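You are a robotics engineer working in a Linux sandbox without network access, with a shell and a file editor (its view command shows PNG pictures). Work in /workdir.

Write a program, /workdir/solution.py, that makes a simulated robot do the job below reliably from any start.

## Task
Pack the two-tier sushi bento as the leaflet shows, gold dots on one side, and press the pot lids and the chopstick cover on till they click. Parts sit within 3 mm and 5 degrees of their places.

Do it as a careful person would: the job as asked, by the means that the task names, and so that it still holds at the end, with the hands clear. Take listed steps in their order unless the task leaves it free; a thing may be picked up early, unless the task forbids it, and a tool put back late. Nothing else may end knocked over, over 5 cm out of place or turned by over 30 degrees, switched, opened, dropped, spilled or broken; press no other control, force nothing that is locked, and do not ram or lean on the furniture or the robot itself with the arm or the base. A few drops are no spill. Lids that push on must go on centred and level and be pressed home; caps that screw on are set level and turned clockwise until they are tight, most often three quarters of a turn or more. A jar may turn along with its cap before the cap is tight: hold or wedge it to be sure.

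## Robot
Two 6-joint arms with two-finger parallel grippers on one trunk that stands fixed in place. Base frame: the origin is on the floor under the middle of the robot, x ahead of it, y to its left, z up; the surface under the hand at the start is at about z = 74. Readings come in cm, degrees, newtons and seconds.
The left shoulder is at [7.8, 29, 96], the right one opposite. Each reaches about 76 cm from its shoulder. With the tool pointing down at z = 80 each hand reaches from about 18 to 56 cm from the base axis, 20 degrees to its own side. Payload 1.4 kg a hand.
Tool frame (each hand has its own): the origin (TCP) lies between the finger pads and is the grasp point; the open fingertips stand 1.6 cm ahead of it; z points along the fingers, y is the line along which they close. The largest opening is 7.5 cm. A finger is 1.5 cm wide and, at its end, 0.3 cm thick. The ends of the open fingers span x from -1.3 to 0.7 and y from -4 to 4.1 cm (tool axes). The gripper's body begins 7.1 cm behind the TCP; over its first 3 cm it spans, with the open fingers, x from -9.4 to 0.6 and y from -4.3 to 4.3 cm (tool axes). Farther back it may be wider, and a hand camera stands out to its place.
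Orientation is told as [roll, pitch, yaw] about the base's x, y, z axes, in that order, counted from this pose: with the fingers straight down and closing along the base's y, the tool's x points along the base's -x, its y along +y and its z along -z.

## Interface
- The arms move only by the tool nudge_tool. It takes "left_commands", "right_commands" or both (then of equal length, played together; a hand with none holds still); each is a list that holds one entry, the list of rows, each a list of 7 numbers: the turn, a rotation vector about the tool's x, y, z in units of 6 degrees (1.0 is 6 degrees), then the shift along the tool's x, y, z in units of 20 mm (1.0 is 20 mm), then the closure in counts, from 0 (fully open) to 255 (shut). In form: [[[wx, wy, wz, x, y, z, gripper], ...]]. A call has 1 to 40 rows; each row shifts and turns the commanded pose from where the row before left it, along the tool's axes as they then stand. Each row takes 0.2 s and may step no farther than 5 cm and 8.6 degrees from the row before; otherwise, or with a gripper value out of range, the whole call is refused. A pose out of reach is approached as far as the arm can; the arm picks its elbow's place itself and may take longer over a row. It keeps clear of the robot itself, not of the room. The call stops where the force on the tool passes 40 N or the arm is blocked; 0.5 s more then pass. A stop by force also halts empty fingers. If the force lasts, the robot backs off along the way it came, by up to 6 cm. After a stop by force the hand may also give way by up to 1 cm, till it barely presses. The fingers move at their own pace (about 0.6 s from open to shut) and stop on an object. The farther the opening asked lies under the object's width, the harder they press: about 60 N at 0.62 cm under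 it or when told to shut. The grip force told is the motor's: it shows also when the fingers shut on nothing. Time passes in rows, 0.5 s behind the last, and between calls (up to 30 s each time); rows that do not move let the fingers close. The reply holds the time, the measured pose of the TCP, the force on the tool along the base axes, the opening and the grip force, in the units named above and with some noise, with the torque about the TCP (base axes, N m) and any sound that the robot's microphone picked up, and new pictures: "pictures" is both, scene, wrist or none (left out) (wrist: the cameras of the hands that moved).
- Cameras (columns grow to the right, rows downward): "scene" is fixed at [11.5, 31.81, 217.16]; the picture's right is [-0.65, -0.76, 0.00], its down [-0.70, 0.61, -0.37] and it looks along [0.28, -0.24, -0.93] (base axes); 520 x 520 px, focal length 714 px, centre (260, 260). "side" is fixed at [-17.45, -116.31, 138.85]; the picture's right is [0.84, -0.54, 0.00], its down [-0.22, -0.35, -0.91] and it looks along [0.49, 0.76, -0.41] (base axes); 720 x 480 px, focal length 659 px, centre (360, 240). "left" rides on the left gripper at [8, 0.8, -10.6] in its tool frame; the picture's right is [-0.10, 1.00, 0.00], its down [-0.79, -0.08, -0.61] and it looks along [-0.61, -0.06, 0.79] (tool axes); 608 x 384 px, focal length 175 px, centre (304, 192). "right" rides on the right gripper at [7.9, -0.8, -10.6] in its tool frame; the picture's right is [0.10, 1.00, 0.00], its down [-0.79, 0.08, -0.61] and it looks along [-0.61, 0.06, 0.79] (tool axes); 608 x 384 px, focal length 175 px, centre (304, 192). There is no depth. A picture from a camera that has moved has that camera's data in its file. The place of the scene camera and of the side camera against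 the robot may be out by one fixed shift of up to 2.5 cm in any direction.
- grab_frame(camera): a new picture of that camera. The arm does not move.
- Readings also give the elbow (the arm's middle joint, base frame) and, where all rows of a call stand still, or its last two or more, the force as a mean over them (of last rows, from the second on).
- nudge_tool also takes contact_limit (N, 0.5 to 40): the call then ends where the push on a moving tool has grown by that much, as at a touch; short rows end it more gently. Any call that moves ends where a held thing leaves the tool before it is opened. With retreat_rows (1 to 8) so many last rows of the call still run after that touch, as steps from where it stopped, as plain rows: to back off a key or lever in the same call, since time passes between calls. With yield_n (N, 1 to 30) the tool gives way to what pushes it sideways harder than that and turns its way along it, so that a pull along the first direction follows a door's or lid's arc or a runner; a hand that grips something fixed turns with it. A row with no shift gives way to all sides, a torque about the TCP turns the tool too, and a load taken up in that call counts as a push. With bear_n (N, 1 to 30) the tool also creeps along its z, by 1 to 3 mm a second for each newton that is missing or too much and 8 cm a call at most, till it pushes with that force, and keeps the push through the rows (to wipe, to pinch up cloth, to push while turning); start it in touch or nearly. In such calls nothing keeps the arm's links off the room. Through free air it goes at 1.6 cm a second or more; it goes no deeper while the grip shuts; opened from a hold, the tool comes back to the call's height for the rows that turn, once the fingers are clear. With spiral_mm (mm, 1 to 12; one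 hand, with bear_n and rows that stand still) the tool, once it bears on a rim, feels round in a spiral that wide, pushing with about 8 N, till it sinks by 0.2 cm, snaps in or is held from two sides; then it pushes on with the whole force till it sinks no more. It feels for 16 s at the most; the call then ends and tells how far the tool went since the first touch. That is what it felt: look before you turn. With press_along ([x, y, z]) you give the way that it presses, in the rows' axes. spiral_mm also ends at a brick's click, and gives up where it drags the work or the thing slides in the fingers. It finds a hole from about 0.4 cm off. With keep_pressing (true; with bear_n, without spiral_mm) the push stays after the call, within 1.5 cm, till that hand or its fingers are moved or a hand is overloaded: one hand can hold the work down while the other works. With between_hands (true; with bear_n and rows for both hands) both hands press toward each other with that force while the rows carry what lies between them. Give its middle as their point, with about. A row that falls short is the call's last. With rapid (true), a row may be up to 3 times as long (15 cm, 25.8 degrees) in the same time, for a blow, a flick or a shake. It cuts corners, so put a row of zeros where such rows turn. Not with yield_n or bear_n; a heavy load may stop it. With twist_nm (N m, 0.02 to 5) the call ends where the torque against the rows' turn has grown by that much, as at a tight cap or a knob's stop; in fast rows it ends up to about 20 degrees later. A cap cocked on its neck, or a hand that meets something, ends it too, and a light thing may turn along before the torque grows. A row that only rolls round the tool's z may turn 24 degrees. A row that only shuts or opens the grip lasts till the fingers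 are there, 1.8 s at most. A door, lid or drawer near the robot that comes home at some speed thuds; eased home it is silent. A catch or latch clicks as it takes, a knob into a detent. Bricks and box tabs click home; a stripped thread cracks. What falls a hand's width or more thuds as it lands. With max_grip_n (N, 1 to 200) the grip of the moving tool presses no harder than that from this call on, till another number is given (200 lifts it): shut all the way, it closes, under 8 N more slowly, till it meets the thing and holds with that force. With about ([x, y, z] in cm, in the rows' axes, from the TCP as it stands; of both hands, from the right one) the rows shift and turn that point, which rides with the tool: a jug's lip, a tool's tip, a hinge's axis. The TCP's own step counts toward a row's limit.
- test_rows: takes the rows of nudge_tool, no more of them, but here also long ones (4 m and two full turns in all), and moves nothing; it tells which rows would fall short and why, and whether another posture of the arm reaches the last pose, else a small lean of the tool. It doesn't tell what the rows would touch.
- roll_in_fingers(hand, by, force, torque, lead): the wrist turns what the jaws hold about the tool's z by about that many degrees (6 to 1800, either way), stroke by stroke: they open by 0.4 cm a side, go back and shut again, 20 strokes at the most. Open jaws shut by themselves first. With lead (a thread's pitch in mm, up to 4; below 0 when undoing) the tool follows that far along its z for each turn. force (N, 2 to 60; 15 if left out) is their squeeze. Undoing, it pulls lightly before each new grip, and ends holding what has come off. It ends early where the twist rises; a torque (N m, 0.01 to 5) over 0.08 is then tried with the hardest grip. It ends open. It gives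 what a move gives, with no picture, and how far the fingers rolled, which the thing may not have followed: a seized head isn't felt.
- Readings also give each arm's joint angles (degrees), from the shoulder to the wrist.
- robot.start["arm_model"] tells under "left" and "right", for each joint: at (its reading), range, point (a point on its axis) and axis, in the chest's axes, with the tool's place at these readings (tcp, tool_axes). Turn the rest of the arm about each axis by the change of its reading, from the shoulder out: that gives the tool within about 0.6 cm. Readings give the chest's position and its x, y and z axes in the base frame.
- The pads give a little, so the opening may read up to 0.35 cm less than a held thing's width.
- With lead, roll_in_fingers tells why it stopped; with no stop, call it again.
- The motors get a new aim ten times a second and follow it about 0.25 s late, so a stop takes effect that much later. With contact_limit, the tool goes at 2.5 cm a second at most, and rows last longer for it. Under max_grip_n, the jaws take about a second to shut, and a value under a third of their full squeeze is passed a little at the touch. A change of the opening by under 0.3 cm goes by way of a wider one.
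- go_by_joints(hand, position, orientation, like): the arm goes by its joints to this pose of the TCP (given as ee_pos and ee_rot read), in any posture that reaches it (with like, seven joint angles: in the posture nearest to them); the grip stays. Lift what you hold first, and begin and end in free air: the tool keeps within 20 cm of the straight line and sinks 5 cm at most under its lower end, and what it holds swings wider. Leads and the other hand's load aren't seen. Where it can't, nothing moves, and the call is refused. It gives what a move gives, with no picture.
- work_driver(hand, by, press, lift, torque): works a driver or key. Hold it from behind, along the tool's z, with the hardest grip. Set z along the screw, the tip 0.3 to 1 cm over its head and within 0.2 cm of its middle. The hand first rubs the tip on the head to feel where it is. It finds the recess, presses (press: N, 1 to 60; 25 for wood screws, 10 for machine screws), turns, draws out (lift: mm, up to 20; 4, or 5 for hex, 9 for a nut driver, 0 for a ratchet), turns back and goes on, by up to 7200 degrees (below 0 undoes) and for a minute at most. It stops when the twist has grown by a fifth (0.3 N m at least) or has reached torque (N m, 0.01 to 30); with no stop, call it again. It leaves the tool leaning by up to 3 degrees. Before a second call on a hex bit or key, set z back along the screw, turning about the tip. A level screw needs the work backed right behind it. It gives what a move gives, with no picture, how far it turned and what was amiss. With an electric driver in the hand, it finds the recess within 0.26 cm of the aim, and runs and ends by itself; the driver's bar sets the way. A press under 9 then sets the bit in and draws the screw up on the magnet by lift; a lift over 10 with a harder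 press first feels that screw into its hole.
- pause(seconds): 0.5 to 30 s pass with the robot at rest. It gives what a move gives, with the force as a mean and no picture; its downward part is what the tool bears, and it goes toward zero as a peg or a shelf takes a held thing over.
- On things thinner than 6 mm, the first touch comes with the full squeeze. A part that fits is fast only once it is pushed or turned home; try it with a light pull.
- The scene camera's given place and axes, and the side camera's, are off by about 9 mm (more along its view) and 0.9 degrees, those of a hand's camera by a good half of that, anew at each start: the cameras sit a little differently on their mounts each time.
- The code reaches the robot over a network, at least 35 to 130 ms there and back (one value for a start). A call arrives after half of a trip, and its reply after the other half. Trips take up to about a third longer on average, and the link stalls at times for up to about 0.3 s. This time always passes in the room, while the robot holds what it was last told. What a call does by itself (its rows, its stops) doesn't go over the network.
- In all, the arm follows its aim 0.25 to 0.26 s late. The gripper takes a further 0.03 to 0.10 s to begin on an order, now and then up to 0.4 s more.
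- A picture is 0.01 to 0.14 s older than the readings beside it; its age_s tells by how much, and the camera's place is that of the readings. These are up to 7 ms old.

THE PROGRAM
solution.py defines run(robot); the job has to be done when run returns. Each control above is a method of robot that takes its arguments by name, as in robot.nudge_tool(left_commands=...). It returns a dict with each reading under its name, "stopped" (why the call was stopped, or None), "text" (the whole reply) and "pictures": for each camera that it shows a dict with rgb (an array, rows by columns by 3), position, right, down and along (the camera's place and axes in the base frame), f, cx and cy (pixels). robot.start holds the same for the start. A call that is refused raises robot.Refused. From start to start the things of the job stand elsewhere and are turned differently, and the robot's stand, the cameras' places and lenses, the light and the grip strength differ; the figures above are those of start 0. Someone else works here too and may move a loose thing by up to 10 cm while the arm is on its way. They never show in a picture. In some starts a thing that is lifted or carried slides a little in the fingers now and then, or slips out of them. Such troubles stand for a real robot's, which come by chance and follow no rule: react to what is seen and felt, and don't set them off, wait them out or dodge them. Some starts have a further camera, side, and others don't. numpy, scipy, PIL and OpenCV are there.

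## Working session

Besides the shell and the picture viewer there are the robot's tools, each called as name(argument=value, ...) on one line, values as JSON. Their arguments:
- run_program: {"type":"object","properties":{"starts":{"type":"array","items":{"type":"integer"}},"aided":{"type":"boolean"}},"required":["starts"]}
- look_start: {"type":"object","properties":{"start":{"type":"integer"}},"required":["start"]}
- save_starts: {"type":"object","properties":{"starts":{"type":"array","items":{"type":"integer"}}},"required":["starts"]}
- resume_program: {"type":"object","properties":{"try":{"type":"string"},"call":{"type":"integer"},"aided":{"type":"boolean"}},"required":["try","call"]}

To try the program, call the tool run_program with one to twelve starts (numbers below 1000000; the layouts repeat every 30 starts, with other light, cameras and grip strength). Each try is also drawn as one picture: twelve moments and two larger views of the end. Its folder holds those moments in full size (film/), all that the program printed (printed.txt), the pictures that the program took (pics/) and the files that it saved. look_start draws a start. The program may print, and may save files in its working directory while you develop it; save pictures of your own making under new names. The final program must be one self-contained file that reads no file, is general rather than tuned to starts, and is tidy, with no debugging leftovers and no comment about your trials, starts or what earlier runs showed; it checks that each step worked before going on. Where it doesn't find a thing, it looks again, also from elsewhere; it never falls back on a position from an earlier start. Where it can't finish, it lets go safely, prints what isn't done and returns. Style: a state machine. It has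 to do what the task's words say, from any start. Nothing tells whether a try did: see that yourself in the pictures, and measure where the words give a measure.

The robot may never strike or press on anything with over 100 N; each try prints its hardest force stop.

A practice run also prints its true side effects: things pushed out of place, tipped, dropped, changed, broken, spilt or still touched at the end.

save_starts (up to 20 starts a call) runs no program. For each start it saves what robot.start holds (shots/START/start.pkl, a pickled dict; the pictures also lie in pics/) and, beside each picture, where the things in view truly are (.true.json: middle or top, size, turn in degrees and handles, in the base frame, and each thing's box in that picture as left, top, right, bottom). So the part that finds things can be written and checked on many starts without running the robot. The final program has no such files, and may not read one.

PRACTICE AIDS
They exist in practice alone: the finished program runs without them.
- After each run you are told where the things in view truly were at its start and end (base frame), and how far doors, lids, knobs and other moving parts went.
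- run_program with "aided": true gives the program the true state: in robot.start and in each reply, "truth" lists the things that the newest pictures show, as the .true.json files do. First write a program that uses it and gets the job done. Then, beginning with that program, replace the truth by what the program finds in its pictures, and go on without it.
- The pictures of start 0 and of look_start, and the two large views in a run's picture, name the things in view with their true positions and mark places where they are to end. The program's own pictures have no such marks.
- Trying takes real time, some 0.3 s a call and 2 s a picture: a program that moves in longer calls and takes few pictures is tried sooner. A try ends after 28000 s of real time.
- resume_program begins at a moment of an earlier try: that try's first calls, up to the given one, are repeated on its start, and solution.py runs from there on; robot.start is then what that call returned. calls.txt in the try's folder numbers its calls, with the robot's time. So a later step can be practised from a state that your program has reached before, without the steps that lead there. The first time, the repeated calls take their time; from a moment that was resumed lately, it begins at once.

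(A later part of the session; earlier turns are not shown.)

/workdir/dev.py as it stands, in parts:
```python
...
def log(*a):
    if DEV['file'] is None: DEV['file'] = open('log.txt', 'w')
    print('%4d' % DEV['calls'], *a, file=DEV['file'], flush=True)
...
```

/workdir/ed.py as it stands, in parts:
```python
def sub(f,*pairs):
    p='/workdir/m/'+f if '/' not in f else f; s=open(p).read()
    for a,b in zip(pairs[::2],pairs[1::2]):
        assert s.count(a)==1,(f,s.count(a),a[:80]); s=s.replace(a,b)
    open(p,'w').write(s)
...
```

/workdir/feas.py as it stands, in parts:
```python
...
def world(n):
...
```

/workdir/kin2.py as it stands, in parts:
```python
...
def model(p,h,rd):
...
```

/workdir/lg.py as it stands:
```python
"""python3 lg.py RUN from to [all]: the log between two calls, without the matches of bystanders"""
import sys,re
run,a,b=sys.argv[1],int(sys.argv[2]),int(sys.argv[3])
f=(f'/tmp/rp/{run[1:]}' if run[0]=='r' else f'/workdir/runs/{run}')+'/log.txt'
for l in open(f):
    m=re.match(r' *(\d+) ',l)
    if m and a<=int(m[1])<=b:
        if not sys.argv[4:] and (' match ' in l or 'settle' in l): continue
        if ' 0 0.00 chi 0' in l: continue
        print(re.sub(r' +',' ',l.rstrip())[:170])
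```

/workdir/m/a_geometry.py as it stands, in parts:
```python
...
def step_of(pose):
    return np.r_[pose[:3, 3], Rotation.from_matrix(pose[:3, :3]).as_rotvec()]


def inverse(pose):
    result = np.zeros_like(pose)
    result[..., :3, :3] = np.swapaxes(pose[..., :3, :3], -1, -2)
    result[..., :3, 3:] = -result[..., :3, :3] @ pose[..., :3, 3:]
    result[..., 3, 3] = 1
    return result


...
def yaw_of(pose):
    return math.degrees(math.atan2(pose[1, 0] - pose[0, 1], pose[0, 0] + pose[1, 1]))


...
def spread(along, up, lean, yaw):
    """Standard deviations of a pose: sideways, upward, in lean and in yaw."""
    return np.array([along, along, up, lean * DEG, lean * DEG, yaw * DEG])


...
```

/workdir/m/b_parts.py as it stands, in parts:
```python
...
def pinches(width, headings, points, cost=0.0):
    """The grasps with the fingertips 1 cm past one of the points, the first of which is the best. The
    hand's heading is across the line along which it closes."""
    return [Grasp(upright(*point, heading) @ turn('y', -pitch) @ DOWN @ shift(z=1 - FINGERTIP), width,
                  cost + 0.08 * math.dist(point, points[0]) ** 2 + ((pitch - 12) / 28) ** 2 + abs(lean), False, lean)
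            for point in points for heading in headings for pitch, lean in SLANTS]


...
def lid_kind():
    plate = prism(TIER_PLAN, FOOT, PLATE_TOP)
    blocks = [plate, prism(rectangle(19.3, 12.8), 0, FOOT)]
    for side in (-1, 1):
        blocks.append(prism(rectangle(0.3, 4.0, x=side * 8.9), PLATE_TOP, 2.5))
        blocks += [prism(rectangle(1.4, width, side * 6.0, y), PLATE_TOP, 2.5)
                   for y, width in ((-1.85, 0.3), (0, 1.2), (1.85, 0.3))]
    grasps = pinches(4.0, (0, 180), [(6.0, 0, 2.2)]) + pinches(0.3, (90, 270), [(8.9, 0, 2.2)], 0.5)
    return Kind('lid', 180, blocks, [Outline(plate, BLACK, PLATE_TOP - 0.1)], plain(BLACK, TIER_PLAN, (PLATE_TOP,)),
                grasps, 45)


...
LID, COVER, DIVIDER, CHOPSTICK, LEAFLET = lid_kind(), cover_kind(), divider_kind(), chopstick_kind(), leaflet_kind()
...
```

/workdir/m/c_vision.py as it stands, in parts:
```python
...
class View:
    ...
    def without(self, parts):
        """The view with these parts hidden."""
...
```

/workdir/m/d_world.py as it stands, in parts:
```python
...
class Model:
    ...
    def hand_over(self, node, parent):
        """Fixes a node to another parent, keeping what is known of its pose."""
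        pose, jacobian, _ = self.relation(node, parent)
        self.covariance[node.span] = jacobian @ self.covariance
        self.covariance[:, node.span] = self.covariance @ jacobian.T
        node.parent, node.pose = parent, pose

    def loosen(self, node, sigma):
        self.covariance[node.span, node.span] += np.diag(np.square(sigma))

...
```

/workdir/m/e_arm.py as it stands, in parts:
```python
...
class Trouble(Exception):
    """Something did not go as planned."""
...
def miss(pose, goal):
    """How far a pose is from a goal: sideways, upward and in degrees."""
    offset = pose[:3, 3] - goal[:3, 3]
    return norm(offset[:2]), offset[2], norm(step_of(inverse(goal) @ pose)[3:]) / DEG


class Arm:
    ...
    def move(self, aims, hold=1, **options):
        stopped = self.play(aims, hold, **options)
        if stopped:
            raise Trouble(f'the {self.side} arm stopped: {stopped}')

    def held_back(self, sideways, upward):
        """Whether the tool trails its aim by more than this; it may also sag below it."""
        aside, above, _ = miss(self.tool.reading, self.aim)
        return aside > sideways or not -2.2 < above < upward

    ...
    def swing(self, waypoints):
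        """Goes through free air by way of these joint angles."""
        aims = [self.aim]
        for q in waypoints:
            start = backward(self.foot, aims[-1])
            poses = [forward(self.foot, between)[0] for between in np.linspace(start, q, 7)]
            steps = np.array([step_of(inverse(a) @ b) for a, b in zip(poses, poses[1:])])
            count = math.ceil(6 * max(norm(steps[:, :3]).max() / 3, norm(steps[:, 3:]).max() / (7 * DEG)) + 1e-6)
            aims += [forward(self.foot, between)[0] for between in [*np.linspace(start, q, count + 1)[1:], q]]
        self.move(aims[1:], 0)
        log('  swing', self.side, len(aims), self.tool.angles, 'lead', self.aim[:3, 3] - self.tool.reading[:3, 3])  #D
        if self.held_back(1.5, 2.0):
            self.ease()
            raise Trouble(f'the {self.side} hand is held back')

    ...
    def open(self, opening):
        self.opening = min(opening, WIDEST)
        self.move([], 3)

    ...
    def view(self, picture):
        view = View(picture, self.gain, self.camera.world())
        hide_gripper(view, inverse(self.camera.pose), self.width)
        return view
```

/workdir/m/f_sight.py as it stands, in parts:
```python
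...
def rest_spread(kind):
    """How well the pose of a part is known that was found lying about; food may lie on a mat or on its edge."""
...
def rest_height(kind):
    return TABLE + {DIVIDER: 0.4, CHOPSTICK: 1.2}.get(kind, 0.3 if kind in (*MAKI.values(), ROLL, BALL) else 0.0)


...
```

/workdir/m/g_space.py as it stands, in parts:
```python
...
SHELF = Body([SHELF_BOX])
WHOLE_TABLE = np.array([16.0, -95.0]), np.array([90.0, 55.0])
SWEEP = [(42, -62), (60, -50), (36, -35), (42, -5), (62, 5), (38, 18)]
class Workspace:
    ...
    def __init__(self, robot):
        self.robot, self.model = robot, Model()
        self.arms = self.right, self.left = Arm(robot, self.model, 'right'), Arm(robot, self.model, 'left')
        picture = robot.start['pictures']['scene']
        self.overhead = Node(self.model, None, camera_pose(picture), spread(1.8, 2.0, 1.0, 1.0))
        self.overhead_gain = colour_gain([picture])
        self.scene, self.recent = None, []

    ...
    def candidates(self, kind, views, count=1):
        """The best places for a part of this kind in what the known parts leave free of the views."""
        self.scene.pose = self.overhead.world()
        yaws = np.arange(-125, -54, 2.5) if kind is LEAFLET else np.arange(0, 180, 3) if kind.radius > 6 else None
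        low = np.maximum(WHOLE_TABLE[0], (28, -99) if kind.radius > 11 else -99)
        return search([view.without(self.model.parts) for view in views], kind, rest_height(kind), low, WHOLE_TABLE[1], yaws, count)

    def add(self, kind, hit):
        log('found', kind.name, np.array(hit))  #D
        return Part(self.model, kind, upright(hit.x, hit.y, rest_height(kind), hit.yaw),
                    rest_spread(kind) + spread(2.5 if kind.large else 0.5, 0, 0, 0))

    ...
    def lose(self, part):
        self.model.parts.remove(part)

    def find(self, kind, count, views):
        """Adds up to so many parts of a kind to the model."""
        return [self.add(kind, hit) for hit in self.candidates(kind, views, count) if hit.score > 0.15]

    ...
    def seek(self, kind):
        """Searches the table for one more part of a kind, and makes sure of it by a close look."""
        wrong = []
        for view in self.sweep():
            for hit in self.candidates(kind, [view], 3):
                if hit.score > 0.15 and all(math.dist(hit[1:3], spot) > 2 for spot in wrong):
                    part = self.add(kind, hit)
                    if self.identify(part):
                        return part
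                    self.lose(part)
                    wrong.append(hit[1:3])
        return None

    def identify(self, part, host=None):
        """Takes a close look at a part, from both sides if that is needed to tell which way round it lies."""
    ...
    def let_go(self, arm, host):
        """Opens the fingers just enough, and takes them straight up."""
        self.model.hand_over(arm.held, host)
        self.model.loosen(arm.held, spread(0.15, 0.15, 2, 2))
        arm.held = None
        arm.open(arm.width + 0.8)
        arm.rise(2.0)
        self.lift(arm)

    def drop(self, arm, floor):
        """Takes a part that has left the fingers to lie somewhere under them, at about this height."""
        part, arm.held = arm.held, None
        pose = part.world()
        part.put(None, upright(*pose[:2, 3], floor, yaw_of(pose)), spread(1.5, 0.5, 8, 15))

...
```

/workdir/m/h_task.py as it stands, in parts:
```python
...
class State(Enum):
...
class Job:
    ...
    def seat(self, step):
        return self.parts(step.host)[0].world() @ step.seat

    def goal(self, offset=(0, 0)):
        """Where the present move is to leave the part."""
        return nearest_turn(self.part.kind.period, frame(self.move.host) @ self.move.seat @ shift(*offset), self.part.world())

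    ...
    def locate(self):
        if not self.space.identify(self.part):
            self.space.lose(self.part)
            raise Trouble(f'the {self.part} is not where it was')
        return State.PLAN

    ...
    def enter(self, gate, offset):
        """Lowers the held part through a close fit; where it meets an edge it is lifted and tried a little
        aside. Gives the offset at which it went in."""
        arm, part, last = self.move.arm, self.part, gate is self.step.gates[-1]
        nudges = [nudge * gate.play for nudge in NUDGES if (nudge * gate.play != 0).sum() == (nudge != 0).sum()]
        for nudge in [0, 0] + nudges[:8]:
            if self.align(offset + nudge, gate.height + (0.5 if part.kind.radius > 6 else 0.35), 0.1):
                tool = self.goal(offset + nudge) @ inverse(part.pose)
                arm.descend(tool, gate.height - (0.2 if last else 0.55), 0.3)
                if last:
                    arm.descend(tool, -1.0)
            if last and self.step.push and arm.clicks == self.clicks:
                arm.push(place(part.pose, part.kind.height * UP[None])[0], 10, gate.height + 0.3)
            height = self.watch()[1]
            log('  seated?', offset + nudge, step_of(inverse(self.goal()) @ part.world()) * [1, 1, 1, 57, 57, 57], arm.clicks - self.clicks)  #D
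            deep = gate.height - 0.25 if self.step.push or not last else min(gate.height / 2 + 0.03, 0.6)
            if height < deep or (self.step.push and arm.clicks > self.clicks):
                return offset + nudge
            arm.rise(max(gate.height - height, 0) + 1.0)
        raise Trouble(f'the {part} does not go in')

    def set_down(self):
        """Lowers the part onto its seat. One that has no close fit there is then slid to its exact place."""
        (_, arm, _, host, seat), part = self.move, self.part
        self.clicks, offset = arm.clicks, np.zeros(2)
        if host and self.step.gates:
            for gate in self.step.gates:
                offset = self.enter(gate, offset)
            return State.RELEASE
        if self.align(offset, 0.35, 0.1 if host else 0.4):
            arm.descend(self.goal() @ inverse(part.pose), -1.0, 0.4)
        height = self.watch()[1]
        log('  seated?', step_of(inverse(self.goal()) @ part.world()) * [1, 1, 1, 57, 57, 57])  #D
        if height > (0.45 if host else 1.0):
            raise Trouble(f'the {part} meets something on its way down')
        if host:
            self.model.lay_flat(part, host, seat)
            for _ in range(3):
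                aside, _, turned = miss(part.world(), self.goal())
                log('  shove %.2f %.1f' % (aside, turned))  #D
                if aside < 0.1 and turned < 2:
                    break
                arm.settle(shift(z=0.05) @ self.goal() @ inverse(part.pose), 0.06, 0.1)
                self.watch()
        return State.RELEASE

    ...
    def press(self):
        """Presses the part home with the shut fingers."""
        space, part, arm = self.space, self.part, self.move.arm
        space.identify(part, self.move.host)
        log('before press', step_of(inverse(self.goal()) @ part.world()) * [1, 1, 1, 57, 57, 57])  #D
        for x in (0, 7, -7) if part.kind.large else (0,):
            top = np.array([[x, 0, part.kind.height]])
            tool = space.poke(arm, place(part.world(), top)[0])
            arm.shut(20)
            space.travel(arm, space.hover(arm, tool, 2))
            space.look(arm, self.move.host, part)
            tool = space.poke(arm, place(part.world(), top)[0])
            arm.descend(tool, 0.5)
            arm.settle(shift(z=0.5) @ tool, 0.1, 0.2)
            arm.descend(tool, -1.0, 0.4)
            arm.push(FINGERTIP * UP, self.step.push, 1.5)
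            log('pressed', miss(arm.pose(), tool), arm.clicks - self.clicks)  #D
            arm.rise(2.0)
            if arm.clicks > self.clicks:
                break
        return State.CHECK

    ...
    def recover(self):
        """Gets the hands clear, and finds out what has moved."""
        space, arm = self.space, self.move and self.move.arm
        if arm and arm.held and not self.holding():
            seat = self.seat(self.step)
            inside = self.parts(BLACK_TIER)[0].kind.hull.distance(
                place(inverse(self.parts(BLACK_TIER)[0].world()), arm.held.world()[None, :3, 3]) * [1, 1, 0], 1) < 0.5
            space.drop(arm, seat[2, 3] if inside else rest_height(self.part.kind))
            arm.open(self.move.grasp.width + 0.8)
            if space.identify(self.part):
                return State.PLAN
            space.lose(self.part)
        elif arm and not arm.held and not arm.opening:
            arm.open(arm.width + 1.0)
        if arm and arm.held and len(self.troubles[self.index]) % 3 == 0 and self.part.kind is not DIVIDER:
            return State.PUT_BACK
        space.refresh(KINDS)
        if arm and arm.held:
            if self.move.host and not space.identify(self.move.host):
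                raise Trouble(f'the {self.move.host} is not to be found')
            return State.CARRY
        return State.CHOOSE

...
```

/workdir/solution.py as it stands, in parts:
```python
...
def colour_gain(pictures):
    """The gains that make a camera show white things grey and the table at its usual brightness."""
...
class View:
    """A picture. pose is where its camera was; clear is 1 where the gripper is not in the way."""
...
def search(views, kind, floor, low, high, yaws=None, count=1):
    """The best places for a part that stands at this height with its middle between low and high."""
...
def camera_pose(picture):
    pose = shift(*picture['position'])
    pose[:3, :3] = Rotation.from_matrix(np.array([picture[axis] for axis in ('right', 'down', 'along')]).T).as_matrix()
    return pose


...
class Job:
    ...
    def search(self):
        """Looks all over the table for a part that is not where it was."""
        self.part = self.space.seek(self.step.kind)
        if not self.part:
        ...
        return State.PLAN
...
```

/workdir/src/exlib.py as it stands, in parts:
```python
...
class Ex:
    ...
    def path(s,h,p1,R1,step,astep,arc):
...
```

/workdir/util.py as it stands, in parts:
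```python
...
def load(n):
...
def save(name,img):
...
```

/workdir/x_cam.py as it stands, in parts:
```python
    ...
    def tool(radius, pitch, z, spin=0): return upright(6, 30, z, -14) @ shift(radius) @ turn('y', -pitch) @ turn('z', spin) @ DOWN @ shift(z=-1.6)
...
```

```bash
cd /workdir && python lg.py 020_start17 50 92 all | grep -v "match\|settle\|descend" | cut -c1-200
```

```text
 52 snap 21 ['red tier'] [True]
 52 TRUTH red tier [-0.02 -0.91 0. ] yaw -0.2 lean 0.1/0
 54 STATE GRASP 20 red tier real 134
 55 snap 22 ['red tier'] [True]
 55 TRUTH red tier [ 0.13 -0.92 0.01] yaw -0.4 lean 0.2/0
 63 width 0.33 0.25 56.1 [ 0.15 -0.07 -0.1 -0.19 0.28 -0.16]
 67 snap 23 ['red tier'] [True]
 67 TRUTH red tier [ 0.54 -0.93 -0.1 ] yaw -1.8 lean 1.5/1
 67 in hand [-0.12 0.14 -0.04 0.87 -0.48 0.34]
 67 STATE CARRY 20 red tier real 150
 68 route 0.3 0 18
 70 swing right 44 [-17.32 59.42 26.04 94.58 35.25 108.04] lead [-1.69 0.94 0.63]
 71 TROUBLE the right hand is held back
 71 STATE RECOVER 20 red tier real 165
 71 route 0.3 0 0
 72 swing right 34 [-84.73 -19.53 105.35 85.09 -0.7 0.03] lead [ 0.13 -0.14 0.28]
 72 route 0.3 0 0
 73 swing left 21 [-85.21 -20.71 106.02 85.09 -0.01 -0.08] lead [ 0.1 -0.46 0.25]
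 74 route 0.3 0 0
 75 swing left 21 [ 11.21 -34.47 111.65 87.63 0.63 0.86] lead [-0.31 0.01 -0.07]
 75 route 0.3 0 0
 76 swing right 25 [ -1.55 9.6 102.96 42.36 -2.49 -0.41] lead [1.11 0.01 0.93]
 77 snap 24 ['black tier'] [True]
 77 TRUTH black tier [ 0.15 -0.37 0. ] yaw -0.6 lean 0.2/0
 77 STATE CARRY 20 red tier real 192
 78 route 0.3 0 2
 79 swing right 23 [-17.27 60.66 24.32 94.5 34.98 108.2 ] lead [-1.95 0.95 0.95]
 80 TROUBLE the right hand is held back
 80 STATE RECOVER 20 red tier real 198
 80 route 0.3 0 0
 81 swing right 34 [-85.3 -19.7 104.91 85.69 -0.36 0.88] lead [ 0.28 -0.22 0.04]
 81 route 0.3 0 0
 82 swing left 21 [-84.14 -19.8 105.18 84.91 -0.23 -0.75] lead [-0.26 -0.05 0.14]
 83 route 0.3 0 0
 84 swing left 21 [ 11.62 -35.29 112.22 87.57 0.46 0.94] lead [-0.1 0.01 0.03]
 84 route 0.3 0 0
 85 swing right 25 [ -1.92 9.69 101.9 43.03 -2.22 -0.25] lead [0.84 0.21 0.63]
 86 snap 25 ['black tier'] [True]
 86 TRUTH black tier [ 0.15 -0.36 0. ] yaw -0.6 lean 0.1/0
 86 STATE CARRY 20 red tier real 216
 86 route 0.3 0 2
 87 swing right 23 [-17.33 59.58 25.99 94.72 35.07 108.13] lead [-1.46 0.84 0.82]
 88 TROUBLE the right hand is held back
 88 STATE RECOVER 20 red tier real 220
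 88 STATE PUT_BACK 20 red tier real 220
 88 route 0.3 0 18
 90 swing right 43 [-21.11 73.44 16.43 69.82 -35.59 -57.68] lead [ 1.06 -0.74 1.77]
```

```bash
cd /workdir && python lg.py 020_start3 311 332 all | cut -c1-200; grep -n "^ *4[0-9] \(move\|found\|errors\)\|move " runs/020_start17/log.txt | cut -c1-200; python lg.py 020_start17 88 175 all | grep -v "match\|settle\|descend" | cut -c1-200
```

```text
 311 REPLY None [] {'the right upper arm leant on something, up to 6 N': ''}
 311 TROUBLE the right hand is held back
 311 STATE RECOVER 20 lid real 424
 311 STATE PUT_BACK 20 lid real 424
 311 route 0.3 0 2
 312 swing right 22 [-35.53 37.62 78.19 60.35 -3.45 -50.82] lead [ 0.1 0.26 -0.13]
 312 settle [-0.24 -0.13 0.02 0.03 -0.25 0.15] [ 0.1 0.26 -0.13]
 313 settle [-0.16 -0.01 -0.02 0.03 -0.35 0.15] [ 0.09 0.42 -0.16]
 314 settle [-0.02 0.05 0.03 -0.1 -0.16 -0.15] [ 0.04 0.44 -0.13]
 315 descend 3.92 aside 0.08 lead 0.06 [-2.3, 1.1, -0.6]
 316 descend 3.39 aside 0.09 lead 0.12 [0.4, 0.1, -1.3]
 317 descend 2.68 aside 0.04 lead 0.02 [0.0, -0.3, -1.0]
 318 descend 2.23 aside 0.03 lead 0.17 [-0.1, 0.0, -1.0]
 319 descend 1.57 aside 0.07 lead 0.11 [-0.2, 0.2, -1.7]
 320 descend 1.10 aside 0.09 lead 0.23 [0.9, -0.9, -0.8]
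 321 descend 0.99 aside 0.04 lead 0.73 [0.5, 0.6, 4.0]
 326 STATE LOCATE 20 lid real 440
 326 route 0.3 0 2
 327 swing right 17 [-26.48 42.96 62.84 73.68 0.47 -3.62] lead [-0.02 0.17 -0.3 ]
 328 match lid 128 0.85 chi 173 blur 3.1 [ -1.21 -0.09 -2.41 -2.48 -14.31 0.95]
 328 match lid 128 0.85 chi 173 blur 4.8 [ -1.23 -0.09 -2.41 -2.55 -14.44 0.87]
 328 match lid 128 0.85 chi 172 blur 13.9 [ -1.23 -0.09 -2.41 -2.66 -14.45 0.85]
 328 match lid 128 0.85 chi 171 blur 36.3 [ -1.23 -0.09 -2.41 -2.67 -14.45 0.85]
 328 match red tier 55 0.98 chi 1 blur 2.0 [-0.25 -0.19 -0.05 -0.15 -0. 0.24]
 328 snap 67 ['lid'] [False]
 328 TRUTH lid [ 0.41 -2.23 2.38] yaw -0.0 lean 15.0/0
 328 TROUBLE the lid is not where it was
 328 STATE RECOVER 20 lid real 443
 328 route 0.3 0 0
 329 swing right 23 [-84.72 -19.95 104.62 85.13 0.01 -0.47] lead [-0.14 0.08 -0.15]
 329 route 0.3 0 0
 330 swing left 21 [-84.55 -20.38 105.12 85.36 -0.04 -0.25] lead [-0.13 -0.23 -0.05]
 331 match chopstick cover 90 1.00 chi 0 blur 1.2 [ 0. 0.04 -0.05 0.02 0.02 -0.01]
 331 found lid [ 0.29 28. 51.25 3. ]
 331 STATE CHOOSE 20 lid real 448
 331 STATE LOCATE 20 lid real 448
 331 route 0.3 0 0
 332 REPLY None [] {'the left forearm leant on something, up to 14 N': ''}
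 332 swing left 32 [41.99 29.94 89.94 56.18 0.59 -3.09] lead [-1.03 1.44 -0.68]
170:  45 move red tier right 13.9 black tier [  5.39   6.62   4.26  61.25  -0.   168.27]
288: 109 move red tier right 13.7 black tier [  5.39   6.62   4.26  61.25  -0.   168.27]
761: 364 move lid right 1.7 red tier [ 5.95  0.    2.8   0.   -4.97  0.  ]
1354: 635 move lid right 1.7 red tier [ 5.95  0.    2.8   0.   -4.97  0.  ]
1941: 916 move lid right 1.7 red tier [ 5.95  0.    2.8   0.   -4.97  0.  ]
 88 TROUBLE the right hand is held back
 88 STATE RECOVER 20 red tier real 220
 88 STATE PUT_BACK 20 red tier real 220
 88 route 0.3 0 18
 90 swing right 43 [-21.11 73.44 16.43 69.82 -35.59 -57.68] lead [ 1.06 -0.74 1.77]
 103 STATE LOCATE 20 red tier real 240
 104 route 0.3 0 4
 105 swing right 18 [-28.56 54.32 50.82 21.65 -0.99 0.45] lead [-0.32 0.17 -1.07]
 106 snap 26 ['red tier'] [True]
 106 TRUTH red tier [-0.14 -0.89 -0.08] yaw -1.3 lean 0.3/0
 106 STATE PLAN 20 red tier real 243
 106 route 0.3 0 0
 107 swing right 31 [-85.29 -19.98 104.77 84.7 -0.02 0.98] lead [ 0.15 0.23 -0.09]
 107 route 0.3 0 0
 108 swing left 21 [-84.22 -20.1 105.13 85.17 -0.2 -0.57] lead [-0.22 -0.15 0.03]
 109 move red tier right 13.7 black tier [ 5.39 6.62 4.26 61.25 -0. 168.27]
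 109 STATE APPROACH 20 red tier real 249
 109 route 0.3 0 0
 110 swing left 21 [ 11.91 -34.79 111.87 87.62 0.18 0.28] lead [-0.21 -0.05 -0.03]
 110 route 0.3 0 0
 111 swing right 31 [-21.58 70.49 20.99 65.69 -36.71 -57.81] lead [0.66 0. 0.69]
 112 snap 27 ['red tier'] [True]
 112 TRUTH red tier [-0.04 -0.89 0.13] yaw -1.2 lean 0.3/0
 116 snap 28 ['red tier'] [True]
 116 TRUTH red tier [-0.06 -0.89 0.15] yaw -1.1 lean 0.1/0
 122 STATE GRASP 20 red tier real 259
 123 snap 29 ['red tier'] [True]
 123 TRUTH red tier [-0.05 -0.92 0.17] yaw -1.3 lean 0.2/0
 125 width 0.37 0.25 55.6 [-0.11 0.08 -0.02 0.16 0.05 -0.08]
 129 snap 30 ['red tier'] [True]
 129 TRUTH red tier [ 0.37 -0.76 0.16] yaw -1.7 lean 1.4/1
 129 in hand [ 0.21 0.16 -0.06 1.42 -0.29 -0.06]
 129 STATE CARRY 20 red tier real 266
 130 route 0.3 0 18
 132 swing right 44 [-17.05 59.81 25.33 94.83 35.41 107.65] lead [-0.54 0.51 0.81]
 132 STATE SET_DOWN 20 red tier real 275
 133 snap 31 ['red tier', 'black tier'] [True, None]
 133 TRUTH red tier [ 0.18 -0.76 0.29] yaw -2.0 lean 9.3/8 rel [ 0.1 -0.37 0.29]
 133 TRUTH black tier [ 0.08 -0.39 -0.01] yaw -0.7 lean 0.1/0
 133 align 1.10: 4.49 4.63 9.4
 143 snap 32 ['red tier', 'black tier'] [np.True_, None]
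 143 TRUTH red tier [ 0.06 -0.75 0.17] yaw -1.7 lean 0.4/1 rel [ 0.03 -0.36 0.19]
 143 TRUTH black tier [ 0.04 -0.39 -0.01] yaw -0.7 lean 0.1/0
 143 align 1.10: 0.29 1.09 0.5
 151 snap 33 ['red tier', 'black tier'] [True, None]
 151 TRUTH red tier [ 0.05 -0.74 0.12] yaw -1.7 lean 0.5/1 rel [ 0.04 -0.35 0.14]
 151 TRUTH black tier [ 0.02 -0.39 -0.01] yaw -0.7 lean 0.1/0
 151 align 1.10: 0.17 0.84 0.6
 153 snap 34 ['red tier', 'black tier'] [np.True_, None]
 153 TRUTH red tier [ 0.01 -0.74 0.16] yaw -1.7 lean 0.1/1 rel [ 0.01 -0.35 0.18]
 153 TRUTH black tier [ 0.01 -0.39 -0.01] yaw -0.7 lean 0.1/0
 153 align 1.10: 0.12 1.18 0.3
 166 snap 35 ['red tier', 'black tier'] [True, None]
 166 TRUTH red tier [-0.04 -0.74 0.12] yaw -1.4 lean 0.5/2 rel [-0.05 -0.35 0.13]
 166 TRUTH black tier [ 0.01 -0.39 -0.01] yaw -0.7 lean 0.1/0
 166 seated? [0. 0.] [-0.17 0.04 0.73 0.16 0.33 0.3 ] 0
 169 snap 36 ['red tier', 'black tier'] [True, None]
 169 TRUTH red tier [-0.06 -0.72 0.18] yaw -2.2 lean 2.1/1 rel [-0.06 -0.33 0.19]
 169 TRUTH black tier [ 0. -0.39 -0.01] yaw -0.7 lean 0.1/0
 169 align 1.10: 1.06 0.99 2.2
```

```bash
cd /workdir && grep -h "move red" runs/020_start{3,12,27}/log.txt | cut -c1-200; grep -h "snap.*red tier', 'black" runs/020_start{3,12,27}/log.txt | cut -c1-100; python - <<'E'
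import json,glob,numpy as np,collections
R=collections.defaultdict(list)
for n in range(30):
    f=glob.glob(f'shots/{n}/pics/*scene*.true.json')[0]
    t=json.load(open(f)); t=t['things'] if isinstance(t,dict) else t
    for x in t:
        c=x.get('centre') or x.get('top') or x.get('middle')
        R[x['name']].append(c)
for k,v in R.items():
    v=np.array(v,float); print(k,len(v),v.min(0),v.max(0))
E
python - <<'E'
from PIL import Image
import glob
ims=[Image.open(glob.glob(f'/workdir/shots/{n}/pics/*scene.png')[0]).convert('RGB') for n in (3,17,12)]
W=Image.new('RGB',(1560,520))
for i,im in enumerate(ims): W.paste(im,(520*i,0))
W.save('/workdir/v/a.png')
E
```

```text
  42 move red tier right 0.6 black tier [ -9.87  -0.16   4.38  11.71 -11.71  88.98]
  46 move red tier right 0.5 black tier [  9.87  -0.16   4.38  11.71 -11.71  88.98]
  46 move red tier right 0.5 black tier [  9.87  -0.16   4.38  11.71 -11.71  88.98]
  60   snap 24 ['red tier', 'black tier'] [True, None]
  68   snap 25 ['red tier', 'black tier'] [np.True_, None]
  73   snap 26 ['red tier', 'black tier'] [np.True_, True]
  77   snap 27 ['red tier', 'black tier'] [np.True_, True]
  85   snap 28 ['red tier', 'black tier'] [np.True_, True]
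  68   snap 26 ['red tier', 'black tier'] [True, None]
  76   snap 27 ['red tier', 'black tier'] [np.True_, None]
  88   snap 28 ['red tier', 'black tier'] [np.True_, None]
  97   snap 29 ['red tier', 'black tier'] [True, None]
  70   snap 26 ['red tier', 'black tier'] [np.True_, None]
  78   snap 27 ['red tier', 'black tier'] [np.True_, None]
  84   snap 28 ['red tier', 'black tier'] [np.True_, None]
  96   snap 29 ['red tier', 'black tier'] [np.True_, True]
black bento tier 30 [ 37.2 -32.4  76.1] [54.5 -9.5 76.1]
red bento tier 30 [ 44.8 -64.6  76.4] [ 65.7 -32.9  76.4]
bento divider 90 [19.5  2.3 75.9] [46.3 31.4 75.9]
carrot maki 60 [ 21.7 -12.2  75.3] [77.8 40.9 75.9]
avocado maki 60 [ 26.5 -15.5  75.3] [74.6 40.3 75.9]
cabbage maki 60 [ 21.8 -11.5  75.3] [76.3 42.  75.9]
rice paper roll 30 [ 28.2 -13.   75.5] [77.1 22.  76.1]
rice ball 30 [ 19.6 -14.3  75.3] [68.  33.6 75.9]
peanut sauce pot 30 [ 21.6 -86.2  75.1] [ 67.4 -35.3  75.1]
chilli sauce pot 30 [ 23.  -77.2  75.1] [ 68.2 -37.9  75.1]
bento lid 30 [ 26.4 -58.3  75.2] [ 44.7 -31.7  75.2]
```

View /workdir/v/a.png

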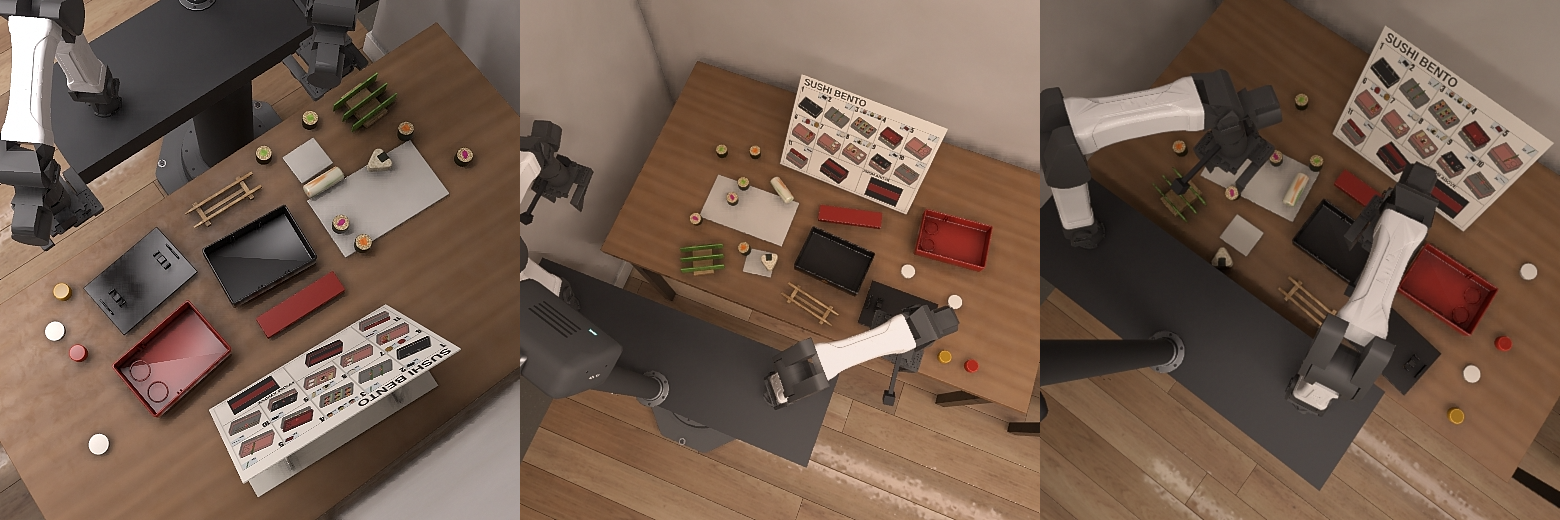

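```bash
cd /workdir && for s in 3 12 27; do grep -h "TRUTH red tier.*rel\|seated?\|CHECK red\|flat" runs/020_start$s/log.txt | head -9 | cut -c1-130; echo; done; cat > /tmp/sc.py <<'E'
import sys,pickle,json,glob
sys.path.insert(0,'/workdir')
import solution as S, numpy as np
S.log=lambda *a:None
for n in range(0,40):
    st=pickle.load(open(f'/workdir/shots/{n}/start.pkl','rb')); p=st['pictures']['scene']
    v=S.View(p,S.colour_gain([p]),S.camera_pose(p))
    t=json.load(open(glob.glob(f'/workdir/shots/{n}/pics/*scene*.true.json')[0])); t=t['things'] if isinstance(t,dict) else t
    out=[]
    hits=S.search([v],S.LID,74,(28,-95),(90,55),np.arange(0,180,3),4)
    for h in hits:
        near=[x['name'][:9] for x in t if np.hypot(x['centre'][0]-h.x,x['centre'][1]-h.y)<6 and 'bento' in x['name']]
        out.append('%.2f %s'%(h.score,near[0] if near else '(%d,%d)'%(h.x,h.y)))
    print(n,out)
E
OMP_NUM_THREADS=1 python /tmp/sc.py
```

```text
  60     TRUTH red tier [ 0.05 -0.11  0.23] yaw 0.1 lean 1.9/2 rel [ 0.01 -0.1   0.22]
  68     TRUTH red tier [0.01 0.03 0.29] yaw 0.2 lean 0.1/1 rel [0.02 0.03 0.28]
  73     TRUTH red tier [-0.09  0.13  0.25] yaw 0.1 lean 0.4/1 rel [-0.08  0.15  0.24]
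  77     TRUTH red tier [-0.12  0.04  0.22] yaw -0.0 lean 0.0/0 rel [-0.11  0.06  0.21]
  85     TRUTH red tier [-0.07  0.06  0.21] yaw 0.1 lean 0.3/0 rel [-0.07  0.08  0.2 ]
  85   seated? [0. 0.] [ 0.01  0.04  0.2   0.25  0.08 -0.09] 0
  91 CHECK red tier [ 0.06  0.1   0.07  0.21 -0.06 -0.26]
  91   flat [0.07 0.09] 0.12 0.3
  91     TRUTH red tier [-0.04  0.01  0.01] yaw -0.1 lean 0.1/0 rel [-0.02  0.02  0.  ]

  68     TRUTH red tier [-0.66 -0.17  0.08] yaw 1.8 lean 3.2/3 rel [-0.06 -0.    0.09]
  76     TRUTH red tier [-0.63 -0.03  0.08] yaw 1.6 lean 0.2/1 rel [-0.02  0.13  0.09]
  88     TRUTH red tier [-0.69 -0.1   0.13] yaw 2.5 lean 0.3/1 rel [-0.09  0.06  0.13]
  97     TRUTH red tier [-0.68 -0.11  0.14] yaw 1.4 lean 0.3/0 rel [-0.08  0.05  0.15]
  97   seated? [0. 0.] [-0.05  0.03  0.15  0.24 -0.27  0.  ] 0
 103 CHECK red tier [-0.03  0.06  0.07  0.08 -0.05 -0.07]
 103   flat [-0.02  0.05] 0.05 0.1
 103     TRUTH red tier [-0.66 -0.16  0.  ] yaw 1.4 lean 0.1/0 rel [-0.05  0.01  0.01]
 105 CHECK red tier [-0.01  0.09  0.01  0.07 -0.05 -0.04]

  70     TRUTH red tier [-0.23 -0.23  0.12] yaw 0.9 lean 1.5/2 rel [-0.04  0.05  0.14]
  78     TRUTH red tier [-0.24 -0.32  0.1 ] yaw 1.0 lean 0.5/1 rel [-0.05 -0.04  0.12]
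  84     TRUTH red tier [-0.19 -0.31  0.08] yaw 0.9 lean 0.4/0 rel [-0.01 -0.03  0.1 ]
  96     TRUTH red tier [-0.21 -0.33  0.04] yaw 0.9 lean 0.2/0 rel [-0.03 -0.07  0.06]
  96   seated? [0. 0.] [ 0.07  0.07  0.06  0.08 -0.1   0.02] 0
 102 CHECK red tier [ 0.05  0.05  0.05  0.02 -0.37  0.16]
 102   flat [0.04 0.05] 0.06 0.3
 102     TRUTH red tier [-0.24 -0.3  -0.01] yaw 1.0 lean 0.1/0 rel [-0.05 -0.04  0.  ]
 104 CHECK red tier [ 0.04  0.01  0.01 -0.02 -0.21  0.05]

0 ['0.70 black ben', '0.56 (47,2)', '0.53 (41,-25)', '0.51 (74,-82)']
1 ['0.93 bento lid', '0.88 black ben', '0.49 (81,-92)', '0.45 (41,-57)']
2 ['0.92 black ben', '0.58 (43,27)', '0.55 bento lid', '0.49 (50,36)']
3 ['0.74 black ben', '0.55 bento lid', '0.34 (45,-30)', '0.30 (42,53)']
4 ['0.65 black ben', '0.61 (36,53)', '0.49 bento lid', '0.42 (45,-26)']
5 ['0.89 bento lid', '0.58 black ben', '0.56 (38,17)', '0.53 (49,-15)']
6 ['0.93 black ben', '0.50 (42,-48)', '0.50 (39,40)', '0.41 (56,52)']
7 ['0.65 bento lid', '0.42 (42,-29)', '0.39 (27,12)', '0.39 black ben']
8 ['0.94 black ben', '0.74 bento lid', '0.55 (49,31)', '0.51 (60,39)']
9 ['0.83 black ben', '0.32 (44,-16)', '0.32 (42,-39)', '0.28 black ben']
10 ['0.90 black ben', '0.55 (53,19)', '0.54 (41,14)', '0.43 (52,-62)']
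11 ['0.60 (58,-21)', '0.57 black ben', '0.57 (57,24)', '0.53 (45,20)']
12 ['0.75 black ben', '0.56 (53,26)', '0.55 (43,21)', '0.51 (59,-23)']
13 ['0.93 black ben', '0.88 bento lid', '0.53 bento div', '0.50 (34,33)']
14 ['0.87 bento lid', '0.70 black ben', '0.57 (33,24)', '0.50 (37,-27)']
15 ['0.76 bento lid', '0.65 black ben', '0.55 (58,48)', '0.51 (35,48)']
16 ['0.90 bento lid', '0.61 black ben', '0.48 (38,54)', '0.47 (86,54)']
17 ['0.89 black ben', '0.59 bento lid', '0.49 (41,55)', '0.45 (84,42)']
18 ['0.94 black ben', '0.91 bento lid', '0.58 (32,-60)', '0.53 (37,27)']
19 ['0.87 black ben', '0.56 (59,23)', '0.55 (47,16)', '0.43 (32,-58)']
20 ['0.70 black ben', '0.59 (44,48)', '0.56 (66,-45)', '0.51 (69,48)']
21 ['0.73 black ben', '0.64 bento lid', '0.55 (36,45)', '0.51 (79,45)']
22 ['0.90 black ben', '0.66 bento lid', '0.57 (56,30)', '0.54 (45,22)']
23 ['0.87 black ben', '0.54 (29,18)', '0.48 (27,-14)', '0.35 (45,-18)']
24 ['0.89 bento lid', '0.61 black ben', '0.58 (46,-21)', '0.44 (85,40)']
25 ['0.83 bento lid', '0.72 (29,43)', '0.56 (56,-8)', '0.53 (60,18)']
26 ['0.72 black ben', '0.35 (45,-22)', '0.31 (47,-45)', '0.31 (29,-64)']
27 ['0.66 bento lid', '0.63 black ben', '0.59 (53,31)', '0.57 (72,37)']
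28 ['0.93 bento lid', '0.74 black ben', '0.67 (36,-73)', '0.53 (36,-62)']
29 ['0.75 bento lid', '0.69 black ben', '0.52 (31,-17)', '0.37 (43,-30)']
30 ['0.82 bento lid', '0.75 black ben', '0.57 bento div', '0.52 (29,42)']
31 ['0.71 black ben', '0.50 (66,-37)', '0.43 (43,-34)', '0.37 (85,-91)']
32 ['0.80 black ben', '0.41 (27,28)', '0.39 (27,-9)', '0.37 (51,48)']
33 ['0.72 black ben', '0.67 bento lid', '0.56 bento div', '0.52 (34,-25)']
34 ['0.70 black ben', '0.37 (42,-5)', '0.36 (40,-27)', '0.31 bento lid']
35 ['0.89 bento lid', '0.60 (52,-20)', '0.55 (41,17)', '0.53 (48,46)']
36 ['0.91 black ben', '0.56 bento lid', '0.55 (38,38)', '0.45 (47,-57)']
37 ['0.92 black ben', '0.88 bento lid', '0.67 (29,-68)', '0.51 (34,-90)']
38 ['0.91 black ben', '0.57 (44,30)', '0.54 bento lid', '0.52 (54,37)']
39 ['0.84 black ben', '0.77 bento lid', '0.53 (29,-18)', '0.44 bento div']
```

```bash
cd /workdir && ls runs/020_start3 | grep -v "^k0\|^s0" ; ls runs/020_start3/pics | grep scene | head -20; grep -n "found" runs/020_start3/log.txt | head -24 | cut -c1-100; grep -h "found lid" runs/0{1,2}*/log.txt | cut -c1-80
```

```text
calls.txt
events.pkl
film
film.png
log.txt
pics
printed.txt
replies.pkl
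solution.py
000_scene.json
000_scene.png
004_scene.json
004_scene.png
371_scene.json
371_scene.png
375_scene.json
375_scene.png
379_scene.json
379_scene.png
383_scene.json
383_scene.png
387_scene.json
387_scene.png
6:   3 found leaflet [  0.59  76.6  -25.25 -92.5 ]
7:   3 found black tier [  0.74  46.9  -18.95  84.  ]
69:  20 found lid [  0.39  39.25 -44.15  96.  ]
71:  20 found red tier [  0.65  56.8  -48.2   96.  ]
73:  20 found chopstick cover [  0.85  62.8  -20.3   87.  ]
75:  20 found divider [ 0.71 36.68 18.3  93.  ]
76:  20 found divider [ 0.67 30.08 18.52 93.  ]
77:  20 found divider [ 0.6  33.38 18.3  93.  ]
78:  20 found carrot maki [ 0.59 59.12 -1.5   0.  ]
79:  20 found carrot maki [ 0.51 43.72 21.82  0.  ]
80:  20 found avocado maki [ 0.71 30.74 -7.22  0.  ]
81:  20 found avocado maki [ 0.68 29.64  5.98  0.  ]
82:  20 found cabbage maki [ 0.57 53.18 -2.82  0.  ]
83:  20 found cabbage maki [ 0.46 56.04 28.42  0.  ]
84:  20 found chilli pot [  0.65  45.04 -62.88   0.  ]
85:  20 found peanut pot [  0.26  32.72 -58.7    0.  ]
86:  20 found pot lid [  0.96  37.78 -64.64   0.  ]
87:  20 found pot lid [  0.95  62.42 -69.04   0.  ]
88:  20 found rice paper roll [ 0.64 43.28 -0.18  0.  ]
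89:  20 found rice ball [  0.74  46.14  12.14 175.36]
90:  20 found chopstick [  0.65  32.28 -19.98  90.  ]
91:  20 found chopstick [  0.57  36.02 -19.1   87.  ]
871: 331 found lid [ 0.29 28.   51.25  3.  ]
   3 found lid [  0.77  43.6  -43.1   90.96]
   3 found lid [  0.36  44.05 -40.4   94.52]
   3 found lid [ 0.42 18.85  2.8  81.18]
   3 found lid [ 0.45 19.15  3.55 83.18]
  19 found lid [  0.26  28.    51.25 174.  ]
  19 found lid [  0.88  33.85 -46.4    0.  ]
  19 found lid [  0.27  28.    51.25 174.  ]
  19 found lid [  0.88  34.3  -46.4    3.  ]
  19 found lid [  0.27  28.    51.25 174.  ]
  19 found lid [  0.88  33.85 -46.4    0.  ]
  19 found lid [  0.83  29.8  -49.1   93.  ]
  19 found lid [  0.27  28.    51.25 174.  ]
  20 found lid [  0.88  33.85 -46.4    0.  ]
  20 found lid [  0.84  29.8  -49.1   93.  ]
  20 found lid [  0.26  28.    50.35 168.  ]
  20 found lid [  0.84  45.1  -31.55  90.  ]
  20 found lid [  0.67  33.85 -46.4    0.  ]
  20 found lid [  0.65  29.35 -49.1   90.  ]
  20 found lid [  0.39  39.25 -44.15  99.  ]
  20 found lid [  0.74  32.05 -52.7   78.  ]
  20 found lid [  0.73  33.85 -41.45  93.  ]
  20 found lid [  0.84  45.1  -31.55  90.  ]
  20 found lid [  0.66  33.85 -46.4    0.  ]
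  20 found lid [  0.64  29.8  -49.1   93.  ]
  20 found lid [  0.38  38.8  -44.15  96.  ]
  20 found lid [  0.74  32.05 -52.7   78.  ]
  20 found lid [  0.73  33.85 -41.45  93.  ]
  20 found lid [  0.39  38.8  -44.15  96.  ]
  20 found lid [  0.49  28.   -41.    93.  ]
 356 found lid [  0.64  28.   -41.    93.  ]
 641 found lid [  0.65  28.   -41.    93.  ]
  20 found lid [  0.64  39.25 -54.05  90.  ]
 632 found lid [  0.89  39.25 -54.05  93.  ]
 913 found lid [  0.89  38.8  -53.15  93.  ]
  20 found lid [  0.6   28.45 -40.1   93.  ]
 358 found lid [  0.74  28.45 -40.1   96.  ]
 594 found lid [  0.69  29.35 -39.65  87.  ]
  20 found lid [  0.39  39.25 -44.15  96.  ]
 331 found lid [ 0.29 28.   51.25  3.  ]
```

```bash
cd /workdir && cat > /tmp/e1.py <<'E'
from ed import *
sub('b_parts', "grasps = pinches(4.0, (0, 180), [(6.0, 0, 2.2)])", "grasps = pinches(4.0, [180], [(6.0, 0, 2.2)])")
sub('e_arm', '''        """Whether the tool trails its aim by more than this; it may also sag below it."""
        aside, above, _ = miss(self.tool.reading, self.aim)
        return aside > sideways or not -2.2 < above < upward''',
'''        """Whether the tool trails its aim by more than this; it may also sag, the more with a large load."""
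        aside, above, _ = miss(self.tool.reading, self.aim)
        sag = 1.0 if self.held and self.held.kind.large else 0.0
        return aside > sideways + sag or not -2.2 - sag < above < upward''',
"        if self.held_back(1.5, 2.0):\n", "        if self.held_back(2.0, 2.0) or any('leant on' in key for key in self.reply):\n")
sub('g_space', "WHOLE_TABLE = np.array([16.0, -95.0]), np.array([90.0, 55.0])", "WHOLE_TABLE = np.array([16.0, -95.0]), np.array([90.0, 50.0])",
'''        low = np.maximum(WHOLE_TABLE[0], (28, -99) if kind.radius > 11 else -99)
        return search([view.without(self.model.parts) for view in views], kind, rest_height(kind), low, WHOLE_TABLE[1], yaws, count)''',
'''        low, high = WHOLE_TABLE[0] + 0.7 * kind.radius, WHOLE_TABLE[1] - (0, 1.5 * kind.radius)
        return search([view.without(self.model.parts) for view in views], kind, rest_height(kind), low, high, yaws, count)''',
"self.scene, self.recent = None, []", "self.scene, self.recent, self.mistakes = None, [], []",
'''        """Adds up to so many parts of a kind to the model."""
        return [self.add(kind, hit) for hit in self.candidates(kind, views, count) if hit.score > 0.15]''',
'''        """Adds up to so many parts of a kind to the model, but none where a close look has twice found none."""
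        wrong = [spot for other, spot in self.mistakes if other is kind]
        hits = [hit for hit in self.candidates(kind, views, count + len(wrong))
                if hit.score > 0.15 and sum(math.dist(hit[1:3], spot) < 2 for spot in wrong) < 2]
        return [self.add(kind, hit) for hit in hits[:count]]

    def confirm(self, part):
        """Makes sure of a part by a close look, or else takes it out of the model."""
        try:
            found = self.identify(part)
        except Trouble:
            found = False
        if not found:
            self.mistakes.append((part.kind, part.world()[:2, 3]))
            self.lose(part)
        return found''',
'''                    if self.identify(part):
                        return part
                    self.lose(part)
''', '''                    if self.confirm(part):
                        return part
''',
'''        self.model.hand_over(arm.held, host)
        self.model.loosen(arm.held, spread(0.15, 0.15, 2, 2))
        arm.held = None
''', '''        if host:
            self.model.hand_over(arm.held, host)
            self.model.loosen(arm.held, spread(0.15, 0.15, 2, 2))
            arm.held = None
        else:
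            self.drop(arm, rest_height(arm.held.kind), rest_spread(arm.held.kind))
''',
'''    def drop(self, arm, floor):''', '''    def drop(self, arm, floor, sigma):''',
"yaw_of(pose)), spread(1.5, 0.5, 8, 15))", "yaw_of(pose)), sigma)")
sub('h_task', '''        if not self.space.identify(self.part):
            self.space.lose(self.part)
            raise Trouble(f'the {self.part} is not where it was')
        return State.PLAN''', '''        if not self.space.confirm(self.part):
            raise Trouble(f'the {self.part} is not where it was')
        return State.PLAN''',
'''        aside. Gives the offset at which it went in."""''', '''        aside. Gives the offset at which it went in. A large part hides its host, so it is left on the edge,
        where both can be seen before it is taken up again."""''',
"        for nudge in [0, 0] + nudges[:8]:\n", "        nudges = [0, 0] + (nudges[:8] if self.redone[self.index] or not part.kind.large else [])\n        for tries, nudge in enumerate(nudges, 1):\n",
'''                return offset + nudge
            arm.rise''', '''                return offset + nudge
            if part.kind.large and tries == len(nudges) and height < gate.height + 0.5:
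                return offset + nudge
            arm.rise''',
'''        space.identify(part, self.move.host)
        log('before press', step_of(inverse(self.goal()) @ part.world()) * [1, 1, 1, 57, 57, 57])  #D
''', '''        seen = space.identify(part, self.move.host)
        log('before press', step_of(inverse(self.goal()) @ part.world()) * [1, 1, 1, 57, 57, 57])  #D
        if not seen or miss(part.world(), self.goal())[0] > 0.35:
            return State.CHECK
''',
"space.drop(arm, seat[2, 3] if inside else rest_height(self.part.kind))", "space.drop(arm, seat[2, 3] if inside else rest_height(self.part.kind), spread(1.5, 0.5, 8, 15))",
'''            if space.identify(self.part):
                return State.PLAN
            space.lose(self.part)
''', '''            if space.confirm(self.part):
                return State.PLAN
''',
"        if arm and arm.held and len(self.troubles[self.index]) % 3 == 0 and self.part.kind is not DIVIDER:",
"        if arm and arm.held and (self.part.kind.large or len(self.troubles[self.index]) % 3 == 0 and self.part.kind is not DIVIDER):")
E
python /tmp/e1.py 2>&1 | tail -3; PYTHONPATH=. python /tmp/e1.py; cat ed.py; grep -n "let_go\|'drop'\|drop" rp.py
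```

```text
    p='/workdir/m/'+f if '/' not in f else f; s=open(p).read()
                                                ~~~~^^^
FileNotFoundError: [Errno 2] No such file or directory: '/workdir/m/b_parts'
def sub(f,*pairs):
    p='/workdir/m/'+f if '/' not in f else f; s=open(p).read()
    for a,b in zip(pairs[::2],pairs[1::2]):
        assert s.count(a)==1,(f,s.count(a),a[:80]); s=s.replace(a,b)
    open(p,'w').write(s)
def between(f,a,b,new):
    p='/workdir/m/'+f; s=open(p).read(); assert s.count(a)==1,(f,a); i=s.index(a); j=s.index(b,i+1) if b else len(s); open(p,'w').write(s[:i]+new+s[j:])Traceback (most recent call last):
  File "/tmp/e1.py", line 2, in <module>
    sub('b_parts', "grasps = pinches(4.0, (0, 180), [(6.0, 0, 2.2)])", "grasps = pinches(4.0, [180], [(6.0, 0, 2.2)])")
    ~~~^^^^^^^^^^^^^^^^^^^^^^^^^^^^^^^^^^^^^^^^^^^^^^^^^^^^^^^^^^^^^^^^^^^^^^^^^^^^^^^^^^^^^^^^^^^^^^^^^^^^^^^^^^^^^^^^
  File "/workdir/ed.py", line 2, in sub
    p='/workdir/m/'+f if '/' not in f else f; s=open(p).read()
                                                ~~~~^^^
FileNotFoundError: [Errno 2] No such file or directory: '/workdir/m/b_parts'
```

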